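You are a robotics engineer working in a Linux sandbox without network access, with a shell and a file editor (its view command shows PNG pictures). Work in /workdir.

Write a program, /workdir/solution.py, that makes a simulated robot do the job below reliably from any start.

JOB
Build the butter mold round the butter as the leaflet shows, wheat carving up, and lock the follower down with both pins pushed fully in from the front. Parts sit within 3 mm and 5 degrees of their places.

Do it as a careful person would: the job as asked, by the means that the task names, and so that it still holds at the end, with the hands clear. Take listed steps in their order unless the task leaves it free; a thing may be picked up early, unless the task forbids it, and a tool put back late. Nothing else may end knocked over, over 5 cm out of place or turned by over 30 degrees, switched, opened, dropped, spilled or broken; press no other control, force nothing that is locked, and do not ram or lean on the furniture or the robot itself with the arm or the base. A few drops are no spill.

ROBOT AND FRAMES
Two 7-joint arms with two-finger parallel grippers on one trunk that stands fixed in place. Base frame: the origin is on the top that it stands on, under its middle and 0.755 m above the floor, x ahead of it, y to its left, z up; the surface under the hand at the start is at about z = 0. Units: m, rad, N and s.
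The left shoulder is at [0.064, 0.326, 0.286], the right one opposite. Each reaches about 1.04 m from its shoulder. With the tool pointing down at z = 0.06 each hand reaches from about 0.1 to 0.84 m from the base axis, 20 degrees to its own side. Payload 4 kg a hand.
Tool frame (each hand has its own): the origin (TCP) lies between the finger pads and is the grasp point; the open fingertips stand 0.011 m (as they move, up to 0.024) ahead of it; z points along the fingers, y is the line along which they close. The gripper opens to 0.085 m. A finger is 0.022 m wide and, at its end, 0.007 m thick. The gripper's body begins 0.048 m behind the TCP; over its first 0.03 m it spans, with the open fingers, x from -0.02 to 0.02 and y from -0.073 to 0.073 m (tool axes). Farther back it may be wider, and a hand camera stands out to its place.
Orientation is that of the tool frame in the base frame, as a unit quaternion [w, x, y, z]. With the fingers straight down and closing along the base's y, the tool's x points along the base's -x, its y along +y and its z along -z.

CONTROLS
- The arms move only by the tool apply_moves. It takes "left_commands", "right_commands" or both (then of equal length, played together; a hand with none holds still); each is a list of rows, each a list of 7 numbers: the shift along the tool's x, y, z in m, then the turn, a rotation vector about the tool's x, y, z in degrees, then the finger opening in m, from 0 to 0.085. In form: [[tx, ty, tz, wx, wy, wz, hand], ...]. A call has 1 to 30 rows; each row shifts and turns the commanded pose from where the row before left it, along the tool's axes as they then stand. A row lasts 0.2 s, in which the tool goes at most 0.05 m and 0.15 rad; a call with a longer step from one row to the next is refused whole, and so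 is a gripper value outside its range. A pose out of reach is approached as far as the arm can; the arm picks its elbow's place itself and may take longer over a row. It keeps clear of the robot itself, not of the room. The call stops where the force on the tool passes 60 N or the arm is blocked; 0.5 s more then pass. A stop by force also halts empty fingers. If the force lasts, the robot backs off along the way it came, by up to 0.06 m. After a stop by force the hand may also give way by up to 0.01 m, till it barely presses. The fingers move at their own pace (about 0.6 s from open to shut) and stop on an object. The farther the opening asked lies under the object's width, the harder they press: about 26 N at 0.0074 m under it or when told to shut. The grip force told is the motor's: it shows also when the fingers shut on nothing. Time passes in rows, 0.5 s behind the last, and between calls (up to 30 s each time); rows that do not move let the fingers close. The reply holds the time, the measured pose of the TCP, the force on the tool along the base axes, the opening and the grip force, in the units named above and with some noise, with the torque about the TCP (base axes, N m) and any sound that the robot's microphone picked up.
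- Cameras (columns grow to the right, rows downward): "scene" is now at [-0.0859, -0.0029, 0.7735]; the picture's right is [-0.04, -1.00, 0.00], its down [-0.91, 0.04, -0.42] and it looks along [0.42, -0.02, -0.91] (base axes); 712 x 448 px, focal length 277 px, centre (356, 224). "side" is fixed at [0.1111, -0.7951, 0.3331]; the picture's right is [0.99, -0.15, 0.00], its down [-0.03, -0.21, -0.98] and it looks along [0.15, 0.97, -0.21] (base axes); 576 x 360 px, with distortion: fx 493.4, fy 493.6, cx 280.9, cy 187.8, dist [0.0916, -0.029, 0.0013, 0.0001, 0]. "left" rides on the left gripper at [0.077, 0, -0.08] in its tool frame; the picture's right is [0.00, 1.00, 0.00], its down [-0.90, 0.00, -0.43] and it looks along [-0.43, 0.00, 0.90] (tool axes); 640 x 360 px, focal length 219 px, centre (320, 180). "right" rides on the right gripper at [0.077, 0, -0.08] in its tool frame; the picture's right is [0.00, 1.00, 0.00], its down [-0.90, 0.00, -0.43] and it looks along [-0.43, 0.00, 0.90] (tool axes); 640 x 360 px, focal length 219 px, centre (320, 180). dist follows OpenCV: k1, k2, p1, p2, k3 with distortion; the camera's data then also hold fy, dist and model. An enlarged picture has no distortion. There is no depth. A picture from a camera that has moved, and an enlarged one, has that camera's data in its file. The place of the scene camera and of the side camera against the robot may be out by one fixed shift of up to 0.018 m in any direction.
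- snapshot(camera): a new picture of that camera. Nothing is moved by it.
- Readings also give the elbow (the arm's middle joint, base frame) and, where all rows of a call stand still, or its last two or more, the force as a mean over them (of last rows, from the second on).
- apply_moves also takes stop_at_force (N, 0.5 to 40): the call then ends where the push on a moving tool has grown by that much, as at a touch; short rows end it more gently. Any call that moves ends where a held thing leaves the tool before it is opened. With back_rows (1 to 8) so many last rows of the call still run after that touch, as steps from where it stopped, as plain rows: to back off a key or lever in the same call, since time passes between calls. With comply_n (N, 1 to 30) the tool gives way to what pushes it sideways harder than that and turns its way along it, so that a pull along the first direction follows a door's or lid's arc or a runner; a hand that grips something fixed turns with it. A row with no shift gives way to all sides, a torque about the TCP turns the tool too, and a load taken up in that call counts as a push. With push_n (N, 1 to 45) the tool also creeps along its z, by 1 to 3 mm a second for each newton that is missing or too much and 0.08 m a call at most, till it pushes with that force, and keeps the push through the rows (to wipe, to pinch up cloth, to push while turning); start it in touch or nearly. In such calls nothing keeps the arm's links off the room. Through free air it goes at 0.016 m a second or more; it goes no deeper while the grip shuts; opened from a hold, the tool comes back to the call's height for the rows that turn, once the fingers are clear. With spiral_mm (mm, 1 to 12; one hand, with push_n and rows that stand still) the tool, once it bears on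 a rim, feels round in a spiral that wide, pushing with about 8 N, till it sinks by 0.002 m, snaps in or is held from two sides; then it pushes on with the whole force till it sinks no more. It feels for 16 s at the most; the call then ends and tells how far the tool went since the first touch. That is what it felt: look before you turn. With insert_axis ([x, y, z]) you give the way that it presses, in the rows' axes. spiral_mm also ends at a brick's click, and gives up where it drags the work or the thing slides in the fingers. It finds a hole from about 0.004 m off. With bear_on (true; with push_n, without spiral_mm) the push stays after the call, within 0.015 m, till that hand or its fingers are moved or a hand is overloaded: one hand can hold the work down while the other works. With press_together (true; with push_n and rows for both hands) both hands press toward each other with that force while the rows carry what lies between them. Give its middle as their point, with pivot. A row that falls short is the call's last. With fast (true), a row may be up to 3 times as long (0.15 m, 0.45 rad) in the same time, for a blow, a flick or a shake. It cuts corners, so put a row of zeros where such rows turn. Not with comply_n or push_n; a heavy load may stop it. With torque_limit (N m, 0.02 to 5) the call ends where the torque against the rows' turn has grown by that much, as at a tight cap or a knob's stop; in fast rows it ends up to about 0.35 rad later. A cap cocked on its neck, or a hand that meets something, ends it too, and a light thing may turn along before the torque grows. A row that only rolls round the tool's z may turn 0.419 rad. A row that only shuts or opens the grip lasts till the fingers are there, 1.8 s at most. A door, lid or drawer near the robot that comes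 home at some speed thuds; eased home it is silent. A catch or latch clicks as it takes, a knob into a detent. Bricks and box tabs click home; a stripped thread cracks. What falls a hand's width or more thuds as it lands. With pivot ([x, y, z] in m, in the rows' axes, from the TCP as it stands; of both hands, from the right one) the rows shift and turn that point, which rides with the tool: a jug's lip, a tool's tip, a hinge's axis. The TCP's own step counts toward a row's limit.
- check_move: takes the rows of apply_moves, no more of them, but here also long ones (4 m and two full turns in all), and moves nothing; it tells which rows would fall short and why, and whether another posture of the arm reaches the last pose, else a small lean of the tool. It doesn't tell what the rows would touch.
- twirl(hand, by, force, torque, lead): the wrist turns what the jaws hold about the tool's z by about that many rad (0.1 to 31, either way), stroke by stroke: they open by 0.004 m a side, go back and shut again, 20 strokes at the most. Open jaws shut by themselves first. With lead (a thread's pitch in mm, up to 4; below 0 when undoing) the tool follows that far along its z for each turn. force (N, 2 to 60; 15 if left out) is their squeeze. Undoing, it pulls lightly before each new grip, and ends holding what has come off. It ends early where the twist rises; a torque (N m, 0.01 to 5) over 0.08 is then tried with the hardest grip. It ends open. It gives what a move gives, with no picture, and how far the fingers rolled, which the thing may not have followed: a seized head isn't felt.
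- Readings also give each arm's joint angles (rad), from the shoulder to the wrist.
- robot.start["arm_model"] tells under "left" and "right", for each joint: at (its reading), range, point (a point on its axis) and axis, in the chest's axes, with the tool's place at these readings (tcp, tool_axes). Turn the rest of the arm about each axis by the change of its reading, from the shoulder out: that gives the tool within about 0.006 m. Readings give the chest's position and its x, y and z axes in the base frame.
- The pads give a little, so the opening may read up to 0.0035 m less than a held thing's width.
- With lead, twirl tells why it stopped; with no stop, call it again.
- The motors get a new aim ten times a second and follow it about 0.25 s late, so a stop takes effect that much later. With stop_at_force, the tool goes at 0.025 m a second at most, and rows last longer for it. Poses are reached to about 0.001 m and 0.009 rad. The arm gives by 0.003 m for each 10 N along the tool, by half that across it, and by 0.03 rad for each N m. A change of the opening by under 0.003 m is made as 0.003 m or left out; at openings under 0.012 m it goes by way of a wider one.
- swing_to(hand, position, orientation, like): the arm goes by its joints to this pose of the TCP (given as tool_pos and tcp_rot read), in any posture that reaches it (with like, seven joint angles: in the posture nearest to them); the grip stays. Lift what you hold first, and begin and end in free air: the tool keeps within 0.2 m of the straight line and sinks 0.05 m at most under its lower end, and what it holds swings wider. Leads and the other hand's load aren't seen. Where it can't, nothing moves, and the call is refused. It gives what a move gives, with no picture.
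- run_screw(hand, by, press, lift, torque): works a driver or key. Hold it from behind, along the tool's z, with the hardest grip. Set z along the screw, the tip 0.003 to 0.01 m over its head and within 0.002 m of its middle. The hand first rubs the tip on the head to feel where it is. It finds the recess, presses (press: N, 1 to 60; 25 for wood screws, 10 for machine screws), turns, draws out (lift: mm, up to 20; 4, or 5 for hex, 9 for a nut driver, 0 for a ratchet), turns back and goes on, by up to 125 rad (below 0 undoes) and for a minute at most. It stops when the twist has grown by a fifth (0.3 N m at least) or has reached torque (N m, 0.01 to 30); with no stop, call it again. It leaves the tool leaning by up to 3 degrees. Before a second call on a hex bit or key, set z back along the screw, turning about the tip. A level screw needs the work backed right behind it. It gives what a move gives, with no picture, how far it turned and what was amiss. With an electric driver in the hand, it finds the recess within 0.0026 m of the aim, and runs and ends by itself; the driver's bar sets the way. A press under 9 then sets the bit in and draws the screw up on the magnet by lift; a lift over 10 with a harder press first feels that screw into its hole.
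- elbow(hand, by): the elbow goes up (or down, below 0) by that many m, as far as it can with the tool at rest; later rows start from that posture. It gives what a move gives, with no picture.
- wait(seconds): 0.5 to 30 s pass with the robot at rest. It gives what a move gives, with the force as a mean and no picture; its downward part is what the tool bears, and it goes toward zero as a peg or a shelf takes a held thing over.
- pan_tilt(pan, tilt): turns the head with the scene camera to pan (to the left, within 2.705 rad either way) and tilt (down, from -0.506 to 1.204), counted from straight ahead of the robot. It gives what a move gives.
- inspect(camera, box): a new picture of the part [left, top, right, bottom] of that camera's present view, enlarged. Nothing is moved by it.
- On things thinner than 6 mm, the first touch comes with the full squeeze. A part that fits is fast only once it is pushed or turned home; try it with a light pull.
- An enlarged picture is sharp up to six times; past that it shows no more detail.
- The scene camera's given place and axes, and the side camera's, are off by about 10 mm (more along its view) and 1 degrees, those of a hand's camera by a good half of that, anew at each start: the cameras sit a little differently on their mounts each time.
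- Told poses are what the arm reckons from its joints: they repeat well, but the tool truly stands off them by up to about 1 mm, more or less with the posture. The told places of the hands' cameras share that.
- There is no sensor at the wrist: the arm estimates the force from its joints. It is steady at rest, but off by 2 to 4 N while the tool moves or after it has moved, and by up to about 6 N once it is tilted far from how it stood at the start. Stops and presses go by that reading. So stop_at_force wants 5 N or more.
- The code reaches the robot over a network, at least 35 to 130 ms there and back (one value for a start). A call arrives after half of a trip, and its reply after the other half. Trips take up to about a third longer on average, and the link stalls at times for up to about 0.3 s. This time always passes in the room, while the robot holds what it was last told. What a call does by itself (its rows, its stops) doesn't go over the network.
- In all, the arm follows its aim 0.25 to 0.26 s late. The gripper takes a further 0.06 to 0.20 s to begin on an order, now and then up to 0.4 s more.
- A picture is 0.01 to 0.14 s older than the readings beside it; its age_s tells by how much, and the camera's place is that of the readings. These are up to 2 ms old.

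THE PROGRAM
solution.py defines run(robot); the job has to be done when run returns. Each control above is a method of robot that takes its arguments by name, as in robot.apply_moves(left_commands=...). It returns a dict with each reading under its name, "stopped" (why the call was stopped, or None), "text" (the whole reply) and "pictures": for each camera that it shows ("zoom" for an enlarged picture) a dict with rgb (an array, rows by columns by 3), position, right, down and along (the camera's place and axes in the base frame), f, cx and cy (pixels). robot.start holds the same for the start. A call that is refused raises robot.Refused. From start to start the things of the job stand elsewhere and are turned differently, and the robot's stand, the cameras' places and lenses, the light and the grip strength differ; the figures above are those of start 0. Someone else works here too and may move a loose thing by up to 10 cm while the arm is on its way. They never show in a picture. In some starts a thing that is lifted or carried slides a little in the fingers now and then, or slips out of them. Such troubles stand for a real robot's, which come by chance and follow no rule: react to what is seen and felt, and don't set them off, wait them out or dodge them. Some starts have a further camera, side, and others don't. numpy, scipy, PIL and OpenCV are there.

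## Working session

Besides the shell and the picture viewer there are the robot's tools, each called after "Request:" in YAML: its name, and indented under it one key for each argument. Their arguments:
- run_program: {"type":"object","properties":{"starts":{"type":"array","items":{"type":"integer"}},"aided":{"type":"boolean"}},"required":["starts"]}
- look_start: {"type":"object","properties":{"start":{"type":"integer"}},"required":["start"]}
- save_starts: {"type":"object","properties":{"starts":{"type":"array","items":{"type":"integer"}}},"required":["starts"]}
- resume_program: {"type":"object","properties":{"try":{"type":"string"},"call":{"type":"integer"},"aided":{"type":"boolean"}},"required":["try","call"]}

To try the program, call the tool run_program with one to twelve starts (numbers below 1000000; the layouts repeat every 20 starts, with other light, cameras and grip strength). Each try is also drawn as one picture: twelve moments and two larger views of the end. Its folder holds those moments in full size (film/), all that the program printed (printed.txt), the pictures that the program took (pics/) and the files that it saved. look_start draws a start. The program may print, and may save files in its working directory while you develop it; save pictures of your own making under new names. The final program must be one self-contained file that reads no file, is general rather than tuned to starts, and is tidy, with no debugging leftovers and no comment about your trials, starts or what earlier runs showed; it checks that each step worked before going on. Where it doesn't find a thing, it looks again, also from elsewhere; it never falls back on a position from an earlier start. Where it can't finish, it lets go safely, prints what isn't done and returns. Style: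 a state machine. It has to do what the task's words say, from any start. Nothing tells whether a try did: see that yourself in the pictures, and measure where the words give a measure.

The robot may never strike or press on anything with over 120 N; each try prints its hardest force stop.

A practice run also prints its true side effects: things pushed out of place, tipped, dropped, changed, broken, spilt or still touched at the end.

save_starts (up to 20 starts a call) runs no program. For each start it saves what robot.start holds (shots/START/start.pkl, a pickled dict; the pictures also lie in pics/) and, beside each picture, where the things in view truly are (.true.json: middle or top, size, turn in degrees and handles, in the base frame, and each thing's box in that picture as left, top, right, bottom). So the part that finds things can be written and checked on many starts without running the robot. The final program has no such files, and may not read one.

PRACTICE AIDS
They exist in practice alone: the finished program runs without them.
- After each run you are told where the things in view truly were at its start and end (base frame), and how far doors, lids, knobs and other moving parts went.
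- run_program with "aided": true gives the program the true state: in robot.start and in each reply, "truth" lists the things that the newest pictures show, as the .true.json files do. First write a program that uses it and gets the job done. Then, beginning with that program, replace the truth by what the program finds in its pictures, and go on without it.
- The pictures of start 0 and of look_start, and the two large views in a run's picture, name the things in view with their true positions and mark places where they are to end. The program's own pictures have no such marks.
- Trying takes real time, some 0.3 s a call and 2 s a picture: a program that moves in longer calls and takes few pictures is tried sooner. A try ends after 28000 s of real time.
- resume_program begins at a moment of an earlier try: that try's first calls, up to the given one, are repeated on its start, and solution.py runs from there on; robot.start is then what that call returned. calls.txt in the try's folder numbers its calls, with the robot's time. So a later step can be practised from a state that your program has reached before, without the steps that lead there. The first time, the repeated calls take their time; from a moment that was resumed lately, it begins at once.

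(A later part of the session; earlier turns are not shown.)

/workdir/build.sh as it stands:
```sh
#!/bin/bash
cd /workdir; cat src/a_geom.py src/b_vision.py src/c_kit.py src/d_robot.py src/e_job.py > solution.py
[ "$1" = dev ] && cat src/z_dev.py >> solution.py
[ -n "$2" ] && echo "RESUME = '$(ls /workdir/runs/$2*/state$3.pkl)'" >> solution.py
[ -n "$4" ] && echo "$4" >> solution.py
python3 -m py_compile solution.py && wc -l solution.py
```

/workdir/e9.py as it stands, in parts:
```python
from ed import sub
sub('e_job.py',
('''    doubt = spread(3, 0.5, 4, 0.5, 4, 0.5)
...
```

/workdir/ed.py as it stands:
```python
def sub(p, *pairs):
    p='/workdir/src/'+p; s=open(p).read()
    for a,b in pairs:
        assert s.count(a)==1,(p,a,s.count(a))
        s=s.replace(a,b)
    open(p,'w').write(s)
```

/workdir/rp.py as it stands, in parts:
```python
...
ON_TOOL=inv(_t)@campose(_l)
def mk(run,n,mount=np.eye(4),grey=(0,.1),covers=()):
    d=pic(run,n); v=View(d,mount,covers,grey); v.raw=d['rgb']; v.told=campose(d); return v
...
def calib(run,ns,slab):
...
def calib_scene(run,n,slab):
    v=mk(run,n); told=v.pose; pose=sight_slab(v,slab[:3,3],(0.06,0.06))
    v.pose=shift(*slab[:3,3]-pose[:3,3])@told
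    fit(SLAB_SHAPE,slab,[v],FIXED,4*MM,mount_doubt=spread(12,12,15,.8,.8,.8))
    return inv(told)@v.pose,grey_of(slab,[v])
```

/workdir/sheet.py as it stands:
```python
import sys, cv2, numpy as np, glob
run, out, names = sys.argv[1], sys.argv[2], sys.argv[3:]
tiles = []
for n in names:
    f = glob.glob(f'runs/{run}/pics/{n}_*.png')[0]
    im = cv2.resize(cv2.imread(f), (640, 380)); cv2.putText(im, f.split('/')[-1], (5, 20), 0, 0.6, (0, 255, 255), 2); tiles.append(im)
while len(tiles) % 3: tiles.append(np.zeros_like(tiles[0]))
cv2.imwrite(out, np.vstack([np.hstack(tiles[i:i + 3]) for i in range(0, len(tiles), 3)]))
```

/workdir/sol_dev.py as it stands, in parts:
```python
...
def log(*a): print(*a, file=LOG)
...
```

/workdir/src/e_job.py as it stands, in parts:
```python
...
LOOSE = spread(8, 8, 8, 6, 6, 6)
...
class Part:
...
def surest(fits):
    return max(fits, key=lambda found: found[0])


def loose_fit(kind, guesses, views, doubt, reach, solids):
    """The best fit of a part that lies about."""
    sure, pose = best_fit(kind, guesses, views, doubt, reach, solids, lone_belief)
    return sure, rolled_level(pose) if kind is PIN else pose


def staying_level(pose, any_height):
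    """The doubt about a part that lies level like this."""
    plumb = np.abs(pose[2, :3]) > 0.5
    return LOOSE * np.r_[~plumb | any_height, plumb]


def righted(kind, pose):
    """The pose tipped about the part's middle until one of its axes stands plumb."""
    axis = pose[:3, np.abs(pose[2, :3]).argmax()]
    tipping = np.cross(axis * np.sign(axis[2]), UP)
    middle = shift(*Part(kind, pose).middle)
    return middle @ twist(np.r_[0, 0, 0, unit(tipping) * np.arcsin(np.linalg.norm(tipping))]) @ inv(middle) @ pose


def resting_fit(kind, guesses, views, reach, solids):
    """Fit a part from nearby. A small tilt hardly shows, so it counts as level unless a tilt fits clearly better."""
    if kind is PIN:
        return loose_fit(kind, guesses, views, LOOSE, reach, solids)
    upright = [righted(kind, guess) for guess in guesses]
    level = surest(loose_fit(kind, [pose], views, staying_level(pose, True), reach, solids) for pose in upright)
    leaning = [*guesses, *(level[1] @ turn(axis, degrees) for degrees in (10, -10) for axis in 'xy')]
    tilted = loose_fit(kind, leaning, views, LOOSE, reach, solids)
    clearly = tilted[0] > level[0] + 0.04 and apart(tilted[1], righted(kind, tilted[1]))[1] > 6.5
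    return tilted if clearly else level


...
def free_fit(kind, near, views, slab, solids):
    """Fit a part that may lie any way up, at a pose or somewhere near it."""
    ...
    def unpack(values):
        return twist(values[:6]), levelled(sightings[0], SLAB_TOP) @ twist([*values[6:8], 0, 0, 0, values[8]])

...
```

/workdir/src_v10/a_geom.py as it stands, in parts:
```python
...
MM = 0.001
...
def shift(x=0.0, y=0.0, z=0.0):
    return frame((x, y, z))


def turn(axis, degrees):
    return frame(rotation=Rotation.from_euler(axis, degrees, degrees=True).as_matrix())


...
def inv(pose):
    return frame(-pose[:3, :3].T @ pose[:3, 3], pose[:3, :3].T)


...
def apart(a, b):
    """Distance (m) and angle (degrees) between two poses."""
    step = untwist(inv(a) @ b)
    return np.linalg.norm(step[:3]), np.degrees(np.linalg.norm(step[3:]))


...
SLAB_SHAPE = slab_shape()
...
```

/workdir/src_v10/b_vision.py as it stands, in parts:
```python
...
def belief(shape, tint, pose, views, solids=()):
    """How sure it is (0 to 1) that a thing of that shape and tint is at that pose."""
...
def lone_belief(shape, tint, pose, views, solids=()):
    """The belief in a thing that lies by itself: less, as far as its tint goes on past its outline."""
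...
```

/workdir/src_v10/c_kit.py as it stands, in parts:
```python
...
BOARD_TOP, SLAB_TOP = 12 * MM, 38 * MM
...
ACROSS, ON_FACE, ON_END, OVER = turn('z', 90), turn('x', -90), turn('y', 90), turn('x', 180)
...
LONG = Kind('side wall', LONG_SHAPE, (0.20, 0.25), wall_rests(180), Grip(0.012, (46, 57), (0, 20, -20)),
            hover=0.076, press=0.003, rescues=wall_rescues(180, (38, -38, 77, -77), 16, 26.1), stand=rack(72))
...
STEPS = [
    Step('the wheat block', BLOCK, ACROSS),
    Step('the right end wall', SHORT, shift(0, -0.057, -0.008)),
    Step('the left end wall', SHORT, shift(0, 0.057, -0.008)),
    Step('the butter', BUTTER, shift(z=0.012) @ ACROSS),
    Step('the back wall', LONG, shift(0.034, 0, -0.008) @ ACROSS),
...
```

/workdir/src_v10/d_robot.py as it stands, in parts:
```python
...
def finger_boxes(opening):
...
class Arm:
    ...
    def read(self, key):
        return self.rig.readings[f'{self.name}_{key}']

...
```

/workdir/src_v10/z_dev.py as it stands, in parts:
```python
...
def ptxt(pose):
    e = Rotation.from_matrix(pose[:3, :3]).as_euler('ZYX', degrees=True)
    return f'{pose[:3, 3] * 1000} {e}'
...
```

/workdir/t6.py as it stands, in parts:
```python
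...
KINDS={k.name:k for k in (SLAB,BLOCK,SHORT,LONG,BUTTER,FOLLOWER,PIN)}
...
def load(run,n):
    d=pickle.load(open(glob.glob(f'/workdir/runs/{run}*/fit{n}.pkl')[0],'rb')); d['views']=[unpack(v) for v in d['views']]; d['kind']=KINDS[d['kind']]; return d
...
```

```bash
cd /workdir && sed -n 215,270p src/b_vision.py; cat > rp16.py <<'EOF'
from rp import *
run='066_start905'
slab=shift(.215,-.02,SLAB_TOP)
R=calib(run,[31,34,36,40,42,46],slab); L=calib(run,[12,15,17,20,23,26],slab); S=calib_scene(run,49,R[2])
pickle.dump((L,R,S),open('v/cal905.pkl','wb'))
slab=R[2]; solids=[(slab,SLAB_SHAPE.bulk)]+[(slab@s.place,s.kind.shape.bulk) for s in STEPS[:5]]
def V(n,c,o):
    v=mk(run,n,c[0],c[1]); tool=mk(run,n).told
    if 'zoom' not in glob.glob(f'runs/{run}/pics/{n:03d}_*.png')[0]: v.covers=[(v.told@inv(ON_TOOL),finger_boxes(o))]
    return v
true=shift(.345,-.235,BOARD_TOP)@ACROSS
for sv,ap in (([278,282,285,288],[(295,R)]),([302,305,308,311],[(318,R),(321,R)]),([327,330,333,337],[(343,L),(347,L)]),([353,356,359,362],[(371,R)]),([377,380,384,387],[(393,R)]),([400,403,406,409],[(418,R)]),([424,427,430,433],[(442,R)]),([448,451,454,457],[(464,L),(469,L)])):
    views=[V(n,R,.085) for n in sv]
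    sure,pose=free_fit(LONG,shift(z=.03)@true,views,slab,solids)
    print(sv,round(sure,2),ptxt(pose))
    vs=[V(n,c,.022) for n,c in ap]
    s1,p1=resting_fit(LONG,[pose],vs[:1],8*MM,solids); print('   first',round(s1,2),ptxt(p1),'belief at survey pose',round(belief(LONG.shape,LONG.tint,pose,vs[:1],solids),2),round(lone_belief(LONG.shape,LONG.tint,pose,vs[:1],solids),2))
    if len(vs)>1: print('   second belief',round(belief(LONG.shape,LONG.tint,pose,vs[1:],solids),2))
EOF
python3 rp16.py
```

```text
    space[likely] = (shown.sum(0) >= 2) * np.prod((values[:, likely] + 0.02) ** shown, 0) ** (1 / shown.sum(0).clip(1))
    return space


def hunt(shape, tint, views, middle, board, solids, count=40):
    """Poses around a middle, turned any way, in which a shape just fills the space of its tint; the best first."""
    cell, corner, random = 3 * MM, np.array([middle[0] - 0.19, middle[1] - 0.19, 0]), np.random.default_rng(0)
    grid = corner + cell * np.moveaxis(np.indices((128, 128, 52)), 0, -1)
    space = tinted_space(views, tint, grid, board, solids)
    weights = ndimage.gaussian_filter(np.maximum(space - 0.45, 0), 2).ravel() ** 2 + 1e-12
    inside, outside = random.choice(cloud(shape.boxes), 100), random.choice(shape.halo, 80)
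    points, signs = np.vstack([inside, outside]), np.r_[np.full(100, 1 / 100), np.full(80, -0.6 / 80)]
    centre = inside.mean(0)

    def scores(places, turns):
        spots = places[:, None] + (points - centre) @ turns.as_matrix().swapaxes(1, 2)
        return ndimage.map_coordinates(space, np.moveaxis(spots - corner, -1, 0) / cell, order=1) @ signs

    places = random.choice(grid.reshape(-1, 3), 12 * count, p=weights / weights.sum())
    turns = Rotation.from_quat(random.normal(size=(len(places), 4)))
    for number, stride in zip(np.geomspace(len(places), count, 40).astype(int), np.geomspace(1, 0.05, 40)):
        strides = stride * np.linspace(0, 1, 30).repeat(len(places))[:, None]
        tried = np.tile(np.arange(len(places)), 30)
        places = places[tried] + 0.02 * strides * random.normal(size=(len(tried), 3))
        turns = turns[tried] * Rotation.from_rotvec(0.6 * strides * random.normal(size=(len(tried), 3)))
        score = scores(places, turns).reshape(30, -1)
        best = (score.argmax(0) * score.shape[1] + np.arange(score.shape[1]))[np.argsort(-score.max(0))[:number]]
        places, turns = places[best], turns[best]
    return [frame(place, turned) @ shift(*-centre) for place, turned in zip(places, turns.as_matrix())]


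def belief(shape, tint, pose, views, solids=()):
    """How sure it is (0 to 1) that a thing of that shape and tint is at that pose."""
    points, likeness = apply(pose, shape.core), []
    for view in views:
        shown = view.shows(points, solids)
        if shown.any():
            likeness += list(view.likeness(view.sample(view.project(points[shown])), tint))
    return support(shape, pose, views, solids) * min(1.0, np.sum(likeness) / max(len(likeness), 10) / 0.7)


def lone_belief(shape, tint, pose, views, solids=()):
    """The belief in a thing that lies by itself: less, as far as its tint goes on past its outline."""
    rim, spill = apply(pose, cloud(shape.bulk + [-3 * MM, 3 * MM], 0.008)), []
    for view in views if tint else ():
        beside = view.shows(rim + 0.15 * unit(rim - view.eye), [*solids, (pose, shape.bulk + [-1.5 * MM, 1.5 * MM])])
        if beside.any():
            spill += list(view.likeness(view.sample(view.project(rim[beside])), tint))
    return belief(shape, tint, pose, views, solids) * (1 - 0.3 * np.sum(spill) / max(len(spill), 10))
[278, 282, 285, 288] 0.74 [ 341.99 -236.32   13.37] [89.85  0.1   6.6 ]
   first 0.41 [ 344.03 -236.43    9.23] [89.36  0.    0.  ] belief at survey pose 0.78 0.73
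[302, 305, 308, 311] 0.76 [ 342.19 -236.03   13.26] [89.94  0.05  6.36]
   first 0.54 [ 346.64 -235.51   28.26] [88.93  0.    0.  ] belief at survey pose 0.92 0.85
   second belief 0.86
[327, 330, 333, 337] 0.76 [ 342.18 -236.2    13.37] [89.95  0.07  6.26]
   first 0.62 [ 346.14 -234.47   26.28] [89.76  0.    0.  ] belief at survey pose 0.83 0.81
   second belief 0.83
[353, 356, 359, 362] 0.76 [ 342.42 -236.11   13.48] [89.85  0.21  6.26]
   first 0.49 [ 347.87 -236.71   23.51] [90.03  0.    0.  ] belief at survey pose 0.87 0.82
[377, 380, 384, 387] 0.77 [ 342.21 -236.14   13.16] [89.93  0.11  6.33]
   first 0.4 [ 347.61 -237.3    21.11] [89.97  0.    0.  ] belief at survey pose 0.83 0.81
[400, 403, 406, 409] 0.75 [ 342.29 -236.21   13.27] [89.9   0.24  6.3 ]
   first 0.44 [ 348.26 -236.88   20.74] [89.91  0.    0.  ] belief at survey pose 0.91 0.84
[424, 427, 430, 433] 0.76 [ 342.2  -236.01   13.27] [89.94 -0.03  6.4 ]
   first 0.43 [ 345.76 -236.77   30.11] [89.8  0.   0. ] belief at survey pose 0.75 0.73
[448, 451, 454, 457] 0.75 [ 342.66 -235.85   13.17] [89.91  0.04  6.04]
   first 0.62 [ 347.26 -234.7    24.68] [90.11  0.    0.  ] belief at survey pose 0.85 0.82
   second belief 0.72
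```

```bash
cd /workdir && nproc && cat > rp17.py <<'EOF'
from rp import *
import random, multiprocessing as mp, re
cv2.setNumThreads(1)
files=[]
for lg in sorted(glob.glob('/workdir/runs/0[4-6]*/log.txt')):
    for m in re.finditer(r'\[(\d+)\] approach (wheat block|end wall|side wall|butter|follower) ',open(lg).read()): files.append(lg[:-7]+f'fit{m[1]}.pkl')
random.seed(1); random.shuffle(files)
def one(f):
    try: d=pickle.load(open(f,'rb')); views=[unpack(v) for v in d['views']]
    except Exception: return None
    kind=KINDS[d['kind']]; t=d.get('truth')
    if not t: return None
    guesses,reach,solids=d['guesses'],d['reach'],d['solids']
    upright = [righted(kind, guess) for guess in guesses]
    level = surest(loose_fit(kind, [pose], views, staying_level(pose, True), reach, solids) for pose in upright)
    leaning = [*guesses, *(level[1] @ turn(axis, degrees) for degrees in (10, -10) for axis in 'xy')]
    tilted = loose_fit(kind, leaning, views, LOOSE, reach, solids)
    c=Part(kind,level[1]).middle; t=min(t,key=lambda t:np.linalg.norm(t['centre']-c))
    return f[14:],kind.name,len(views),t['tilt'],level[0],tilted[0],apart(tilted[1], righted(kind, tilted[1]))[1],np.linalg.norm(c-t['centre'])*1e3,np.linalg.norm(Part(kind,tilted[1]).middle-t['centre'])*1e3
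print(len(files))
with mp.Pool(4) as p: out=[o for o in p.map(one,files[:500]) if o]
pickle.dump(out,open('v/tilt.pkl','wb'))
lev=[o for o in out if o[3]%90<2 or o[3]%90>88]
print(len(out),len(lev),np.percentile([o[5]-o[4] for o in lev],[50,90,95,99,100]))
for o in sorted(out,key=lambda o:o[4]-o[5])[:40]: print(o[:4],np.array(o[4:]))
EOF
time OMP_NUM_THREADS=1 python3 rp17.py
```

```text
2
1320
500 479 [0.01 0.05 0.1  0.17 0.45]
('046_start327/fit248.pkl', 'side wall', 2, 22) [ 0.42  0.95 21.62  6.51  2.22]
('043_start7/fit65.pkl', 'side wall', 2, 15) [ 0.42  0.92 15.06  2.44  1.81]
('059_start759/fit26.pkl', 'end wall', 2, 90) [0.46 0.9  7.25 2.26 1.31]
('051_start609/fit104.pkl', 'end wall', 2, 62) [ 0.34  0.76 27.68  1.88  2.18]
('051_start604/fit57.pkl', 'side wall', 2, 115) [ 0.39  0.81 23.6   3.21  1.55]
('049_start500/fit2.pkl', 'wheat block', 2, 11) [ 0.56  0.95 11.11  7.36  1.13]
('046_start327/fit157.pkl', 'side wall', 2, 13) [ 0.55  0.92 13.29  6.37  2.47]
('043_start7/fit64.pkl', 'side wall', 1, 15) [ 0.55  0.89 15.29  7.72  1.78]
('059_start759/fit25.pkl', 'end wall', 1, 90) [0.52 0.86 7.3  9.64 1.26]
('051_start609/fit153.pkl', 'end wall', 2, 62) [ 0.55  0.89 28.36 11.88  1.58]
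('049_start500/fit1.pkl', 'wheat block', 1, 11) [ 0.61  0.95 10.73  9.96  1.51]
('051_start600/fit1.pkl', 'wheat block', 1, 11) [ 0.59  0.91 11.55  6.53  1.29]
('043_start17/fit12.pkl', 'wheat block', 2, 166) [ 0.59  0.91 14.5   3.76  3.05]
('052_start512/fit2.pkl', 'wheat block', 2, 12) [ 0.6   0.92 12.08  7.29  1.38]
('060_start775/fit2.pkl', 'wheat block', 2, 12) [ 0.61  0.92 11.64  8.83  1.27]
('046_start327/fit187.pkl', 'side wall', 1, 14) [ 0.58  0.88 14.64 12.95  1.07]
('050_start512/fit1.pkl', 'wheat block', 1, 12) [ 0.62  0.91 11.73  7.99  1.64]
('050_start515/fit2.pkl', 'wheat block', 2, 12) [ 0.67  0.94 11.94 10.53  1.81]
('046_start415/fit2.pkl', 'wheat block', 2, 12) [ 0.66  0.91 11.75  7.99  0.65]
('043_start15/fit1.pkl', 'wheat block', 1, 12) [ 0.65  0.88 10.9   3.94  2.09]
('046_start415/fit1.pkl', 'wheat block', 1, 12) [ 0.66  0.86 11.22  4.68  0.7 ]
('060_start751/fit1.pkl', 'wheat block', 1, 0) [ 0.57  0.76 10.54  3.2   6.32]
('046_start392/fit1.pkl', 'wheat block', 1, 12) [ 0.61  0.79 13.93  9.34  2.93]
('059_start741/fit1.pkl', 'wheat block', 1, 0) [0.67 0.84 6.75 1.37 4.82]
('050_start510/fit1.pkl', 'wheat block', 1, 0) [0.67 0.83 7.13 1.21 4.97]
('060_start769/fit1.pkl', 'wheat block', 1, 0) [0.67 0.83 7.85 0.37 5.29]
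('060_start774/fit1.pkl', 'wheat block', 1, 0) [0.74 0.9  7.03 2.59 2.64]
('051_start611/fit29.pkl', 'butter', 1, 0) [0.78 0.93 2.84 4.34 3.36]
('052_start516/fit1.pkl', 'wheat block', 1, 0) [0.7  0.84 6.77 1.41 5.25]
('046_start301/fit4.pkl', 'wheat block', 1, 0) [ 0.78  0.92 10.33  1.04  8.42]
('051_start603/fit1.pkl', 'wheat block', 1, 0) [0.73 0.86 8.38 3.58 4.57]
('051_start609/fit1.pkl', 'wheat block', 1, 0) [0.74 0.87 5.46 1.38 3.93]
('050_start514/fit1.pkl', 'wheat block', 1, 0) [0.81 0.93 6.42 0.88 1.45]
('059_start751/fit23.pkl', 'wheat block', 1, 0) [0.61 0.74 8.69 1.9  7.19]
('050_start505/fit1.pkl', 'wheat block', 1, 0) [0.73 0.85 6.63 0.97 4.39]
('043_start11/fit5.pkl', 'wheat block', 1, 0) [0.63 0.75 7.45 5.44 4.99]
('059_start751/fit7.pkl', 'wheat block', 1, 0) [0.66 0.77 8.28 3.32 6.57]
('050_start508/fit32.pkl', 'butter', 1, 0) [0.8  0.91 3.67 3.47 3.42]
('060_start770/fit1.pkl', 'wheat block', 1, 0) [0.69 0.81 6.07 1.89 4.67]
('049_start503/fit1.pkl', 'wheat block', 1, 0) [0.73 0.84 9.08 4.12 5.84]
real	2m12.608s
user	4m14.498s
sys	0m1.083s
```

```bash
cd /workdir && cat > e10.py <<'EOF'
from ed import sub
sub('e_job.py',
('''    clearly = tilted[0] > level[0] + 0.04 and apart(tilted[1], righted(kind, tilted[1]))[1] > 6.5
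    return tilted if clearly else level
''','''    margin = 0.04 if apart(tilted[1], righted(kind, tilted[1]))[1] > 6.5 else 0.2 / len(views)
    return tilted if tilted[0] > level[0] + margin else level
'''))
EOF
python3 e10.py; python3 rp16.py | grep first; cat > detours.py <<'EOF'
import sys,glob,json,re
for run in sorted(r for a in sys.argv[1:] for r in glob.glob(f'runs/{a}_start*')):
    s=''; nums=[]
    for f in sorted(glob.glob(run+'/pics/*.json')):
        n=int(f.split('/')[-1][:3]); d=json.load(open(f)); name=f.split('_')[-1][:-5]
        if n<3: continue
        z=d['position'][2]
        s+= 'S' if z>.65 else ('v' if name!='zoom' and .265<z<.295 and abs(d['along'][2]+.9)<.02 else '.'); nums.append(n)
    print(run[5:],len(s),[nums[m.start()] for m in re.finditer('vvv+S',s) if nums[m.start()]>50], 'swings',open(run+'/calls.txt').read().count('swing'))
EOF
python3 detours.py 066 067
```

```text
   first 0.78 [ 343.1  -236.42   18.22] [90.01  0.16  5.08] belief at survey pose 0.78 0.73
   first 0.86 [ 342.8  -236.17   16.77] [89.87  0.15  5.45] belief at survey pose 0.92 0.85
   first 0.93 [ 342.95 -235.45   16.43] [89.79  0.32  5.01] belief at survey pose 0.83 0.81
   first 0.83 [ 342.69 -236.47   18.33] [90.07 -0.53  5.39] belief at survey pose 0.87 0.82
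   first 0.83 [ 343.13 -236.57   15.35] [89.84  0.44  5.37] belief at survey pose 0.83 0.81
   first 0.82 [ 342.8  -236.02   16.12] [89.94 -0.08  5.46] belief at survey pose 0.91 0.84
   first 0.73 [ 343.49 -235.54   15.38] [89.92 -0.44  5.23] belief at survey pose 0.75 0.73
   first 0.94 [ 342.99 -234.85   15.64] [89.7   0.52  5.58] belief at survey pose 0.85 0.82
066_start900 158 [77] swings 2
066_start901 162 [] swings 0
066_start902 152 [] swings 0
066_start903 149 [] swings 0
066_start904 149 [] swings 0
066_start905 212 [278, 302, 327, 353, 377, 400, 424, 448] swings 3
066_start906 149 [] swings 0
066_start907 153 [] swings 0
066_start908 153 [] swings 0
066_start909 157 [336] swings 0
066_start910 153 [] swings 0
066_start911 152 [] swings 0
067_start912 149 [] swings 0
067_start913 241 [71, 167, 232, 310, 435] swings 2
067_start914 169 [174, 201, 230] swings 1
067_start915 149 [] swings 0
067_start916 152 [] swings 0
067_start917 149 [] swings 0
067_start918 152 [] swings 0
067_start919 160 [338] swings 0
067_start933 154 [] swings 0
067_start934 149 [] swings 0
067_start945 158 [] swings 0
067_start950 171 [145] swings 0
```

```bash
cd /workdir && for r in 066_start909 067_start919; do ls runs/$r/pics/*.png | xargs -n1 basename | sed 's/.png//' | awk -F_ '$1>300 && $1<375' | tr '\n' ' '; echo; done;  ls runs/067_start914/pics/*.png | xargs -n1 basename | sed 's/.png//' | awk -F_ '$1>150 && $1<260' | tr '\n' ' '
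```

```text
303_right 304_zoom 305_zoom 307_right 308_zoom 309_zoom 317_right 318_zoom 319_zoom 323_zoom 327_zoom 330_zoom 336_right 340_right 343_right 346_right 349_zoom 350_zoom 353_zoom 356_zoom 359_left 365_left 366_zoom 367_zoom 369_left 370_zoom 371_zoom 373_left 374_zoom 
305_right 306_zoom 307_zoom 309_right 310_zoom 311_zoom 318_right 319_zoom 320_zoom 325_zoom 328_zoom 331_zoom 338_right 341_right 344_right 347_right 350_zoom 351_zoom 354_zoom 357_zoom 359_right 366_right 367_zoom 368_zoom 370_right 371_zoom 372_zoom 374_right 
153_left 154_zoom 155_zoom 160_zoom 163_zoom 167_zoom 174_left 177_left 180_left 183_left 186_zoom 187_zoom 201_left 204_left 207_left 211_left 215_zoom 216_zoom 230_left 233_left 236_left 239_left 241_zoom 242_zoom 246_zoom 249_zoom 251_right 
```

```bash
cd /workdir && python3 sheet.py 066_start909 v/a.png 323 327 330 && python3 sheet.py 067_start919 v/b.png 325 328 331 && python3 sheet.py 067_start914 v/c.png 167 216 249 && python3 -c "
import cv2,numpy as np
cv2.imwrite('v/s.png',np.vstack([cv2.imread(f'v/{n}.png') for n in 'abc']))"
```

```text
(no output)
```

View /workdir/v/s.png

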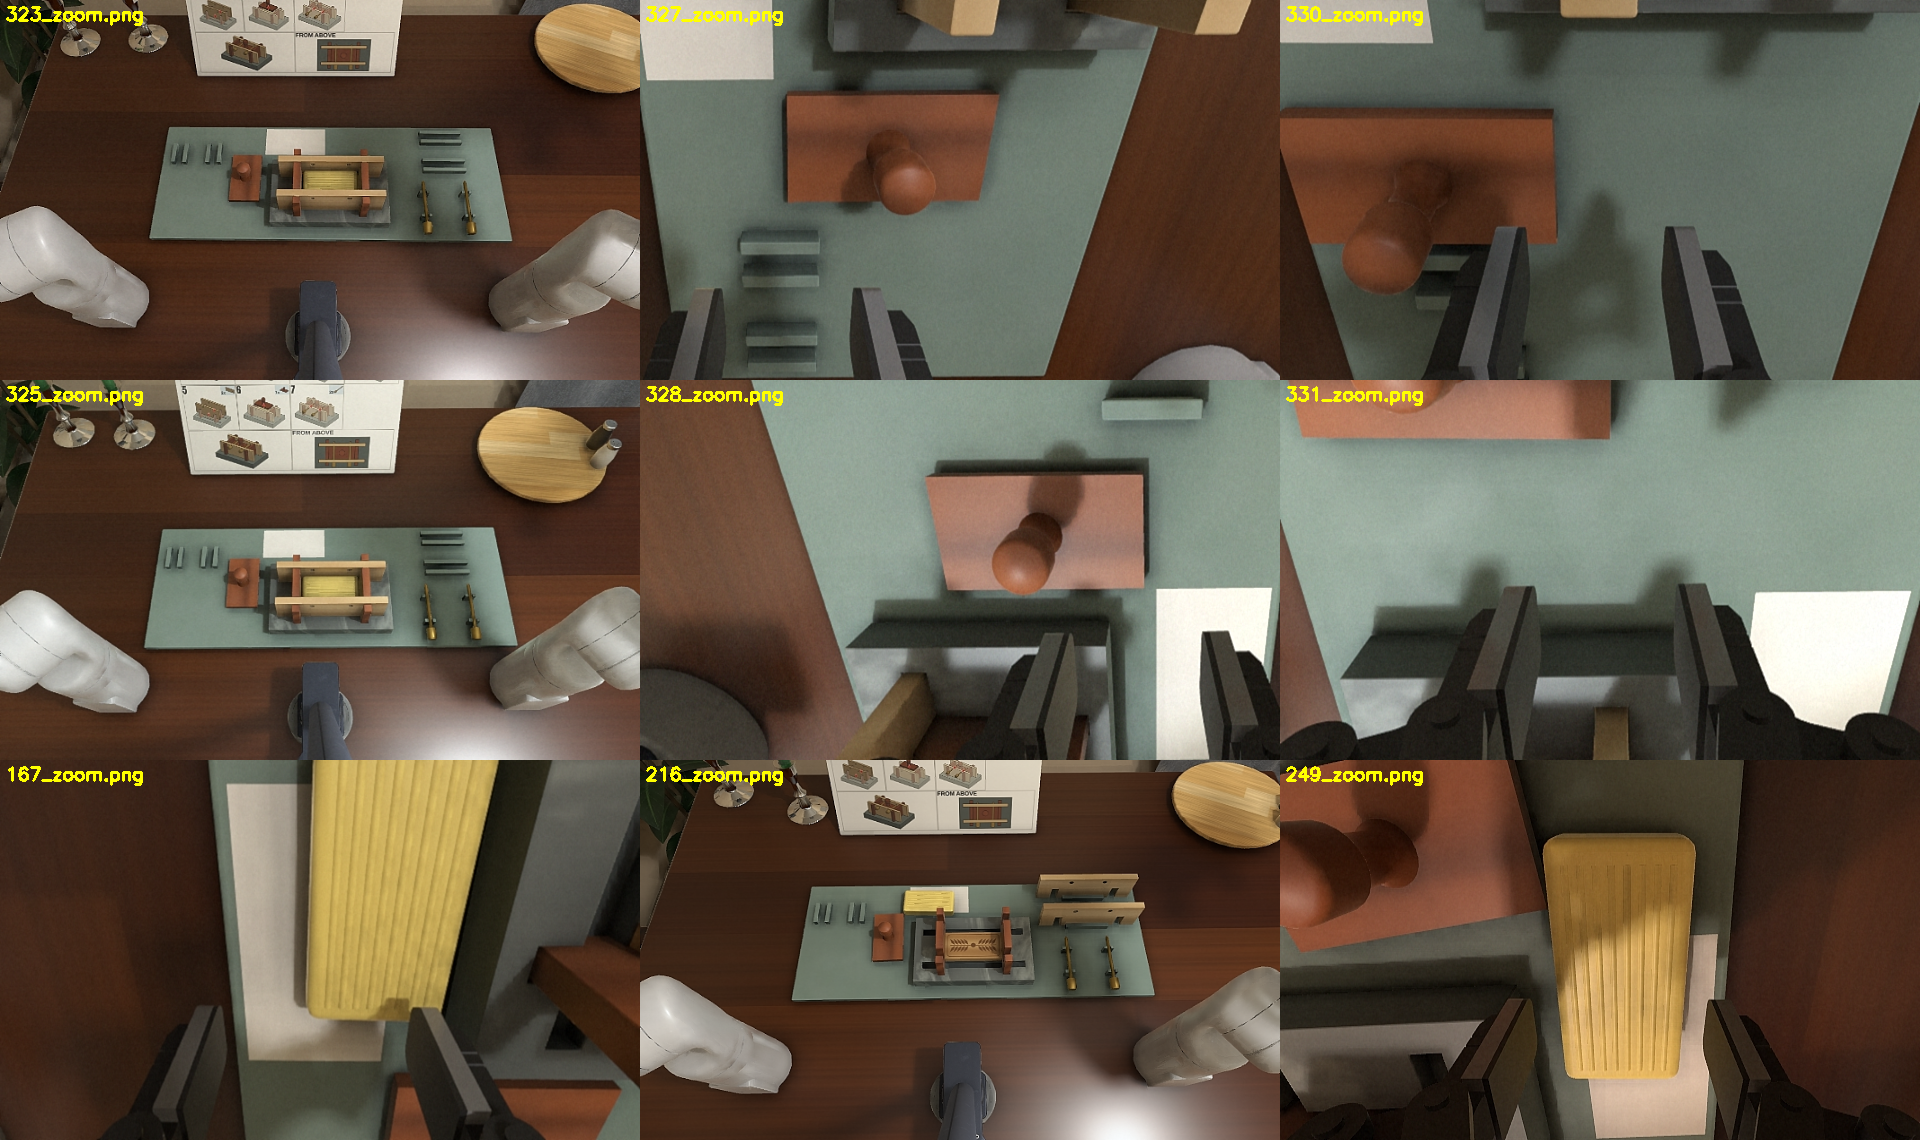

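```bash
cd /workdir && ./build.sh && awk 'length>120' solution.py | wc -l && python3 -m pyflakes solution.py 2>&1 | head; cp solution.py solution_v11_clean.py; rm -rf src_v11; cp -r src src_v11
```

```text
1946 solution.py
0
python3.13: No module named pyflakes
```

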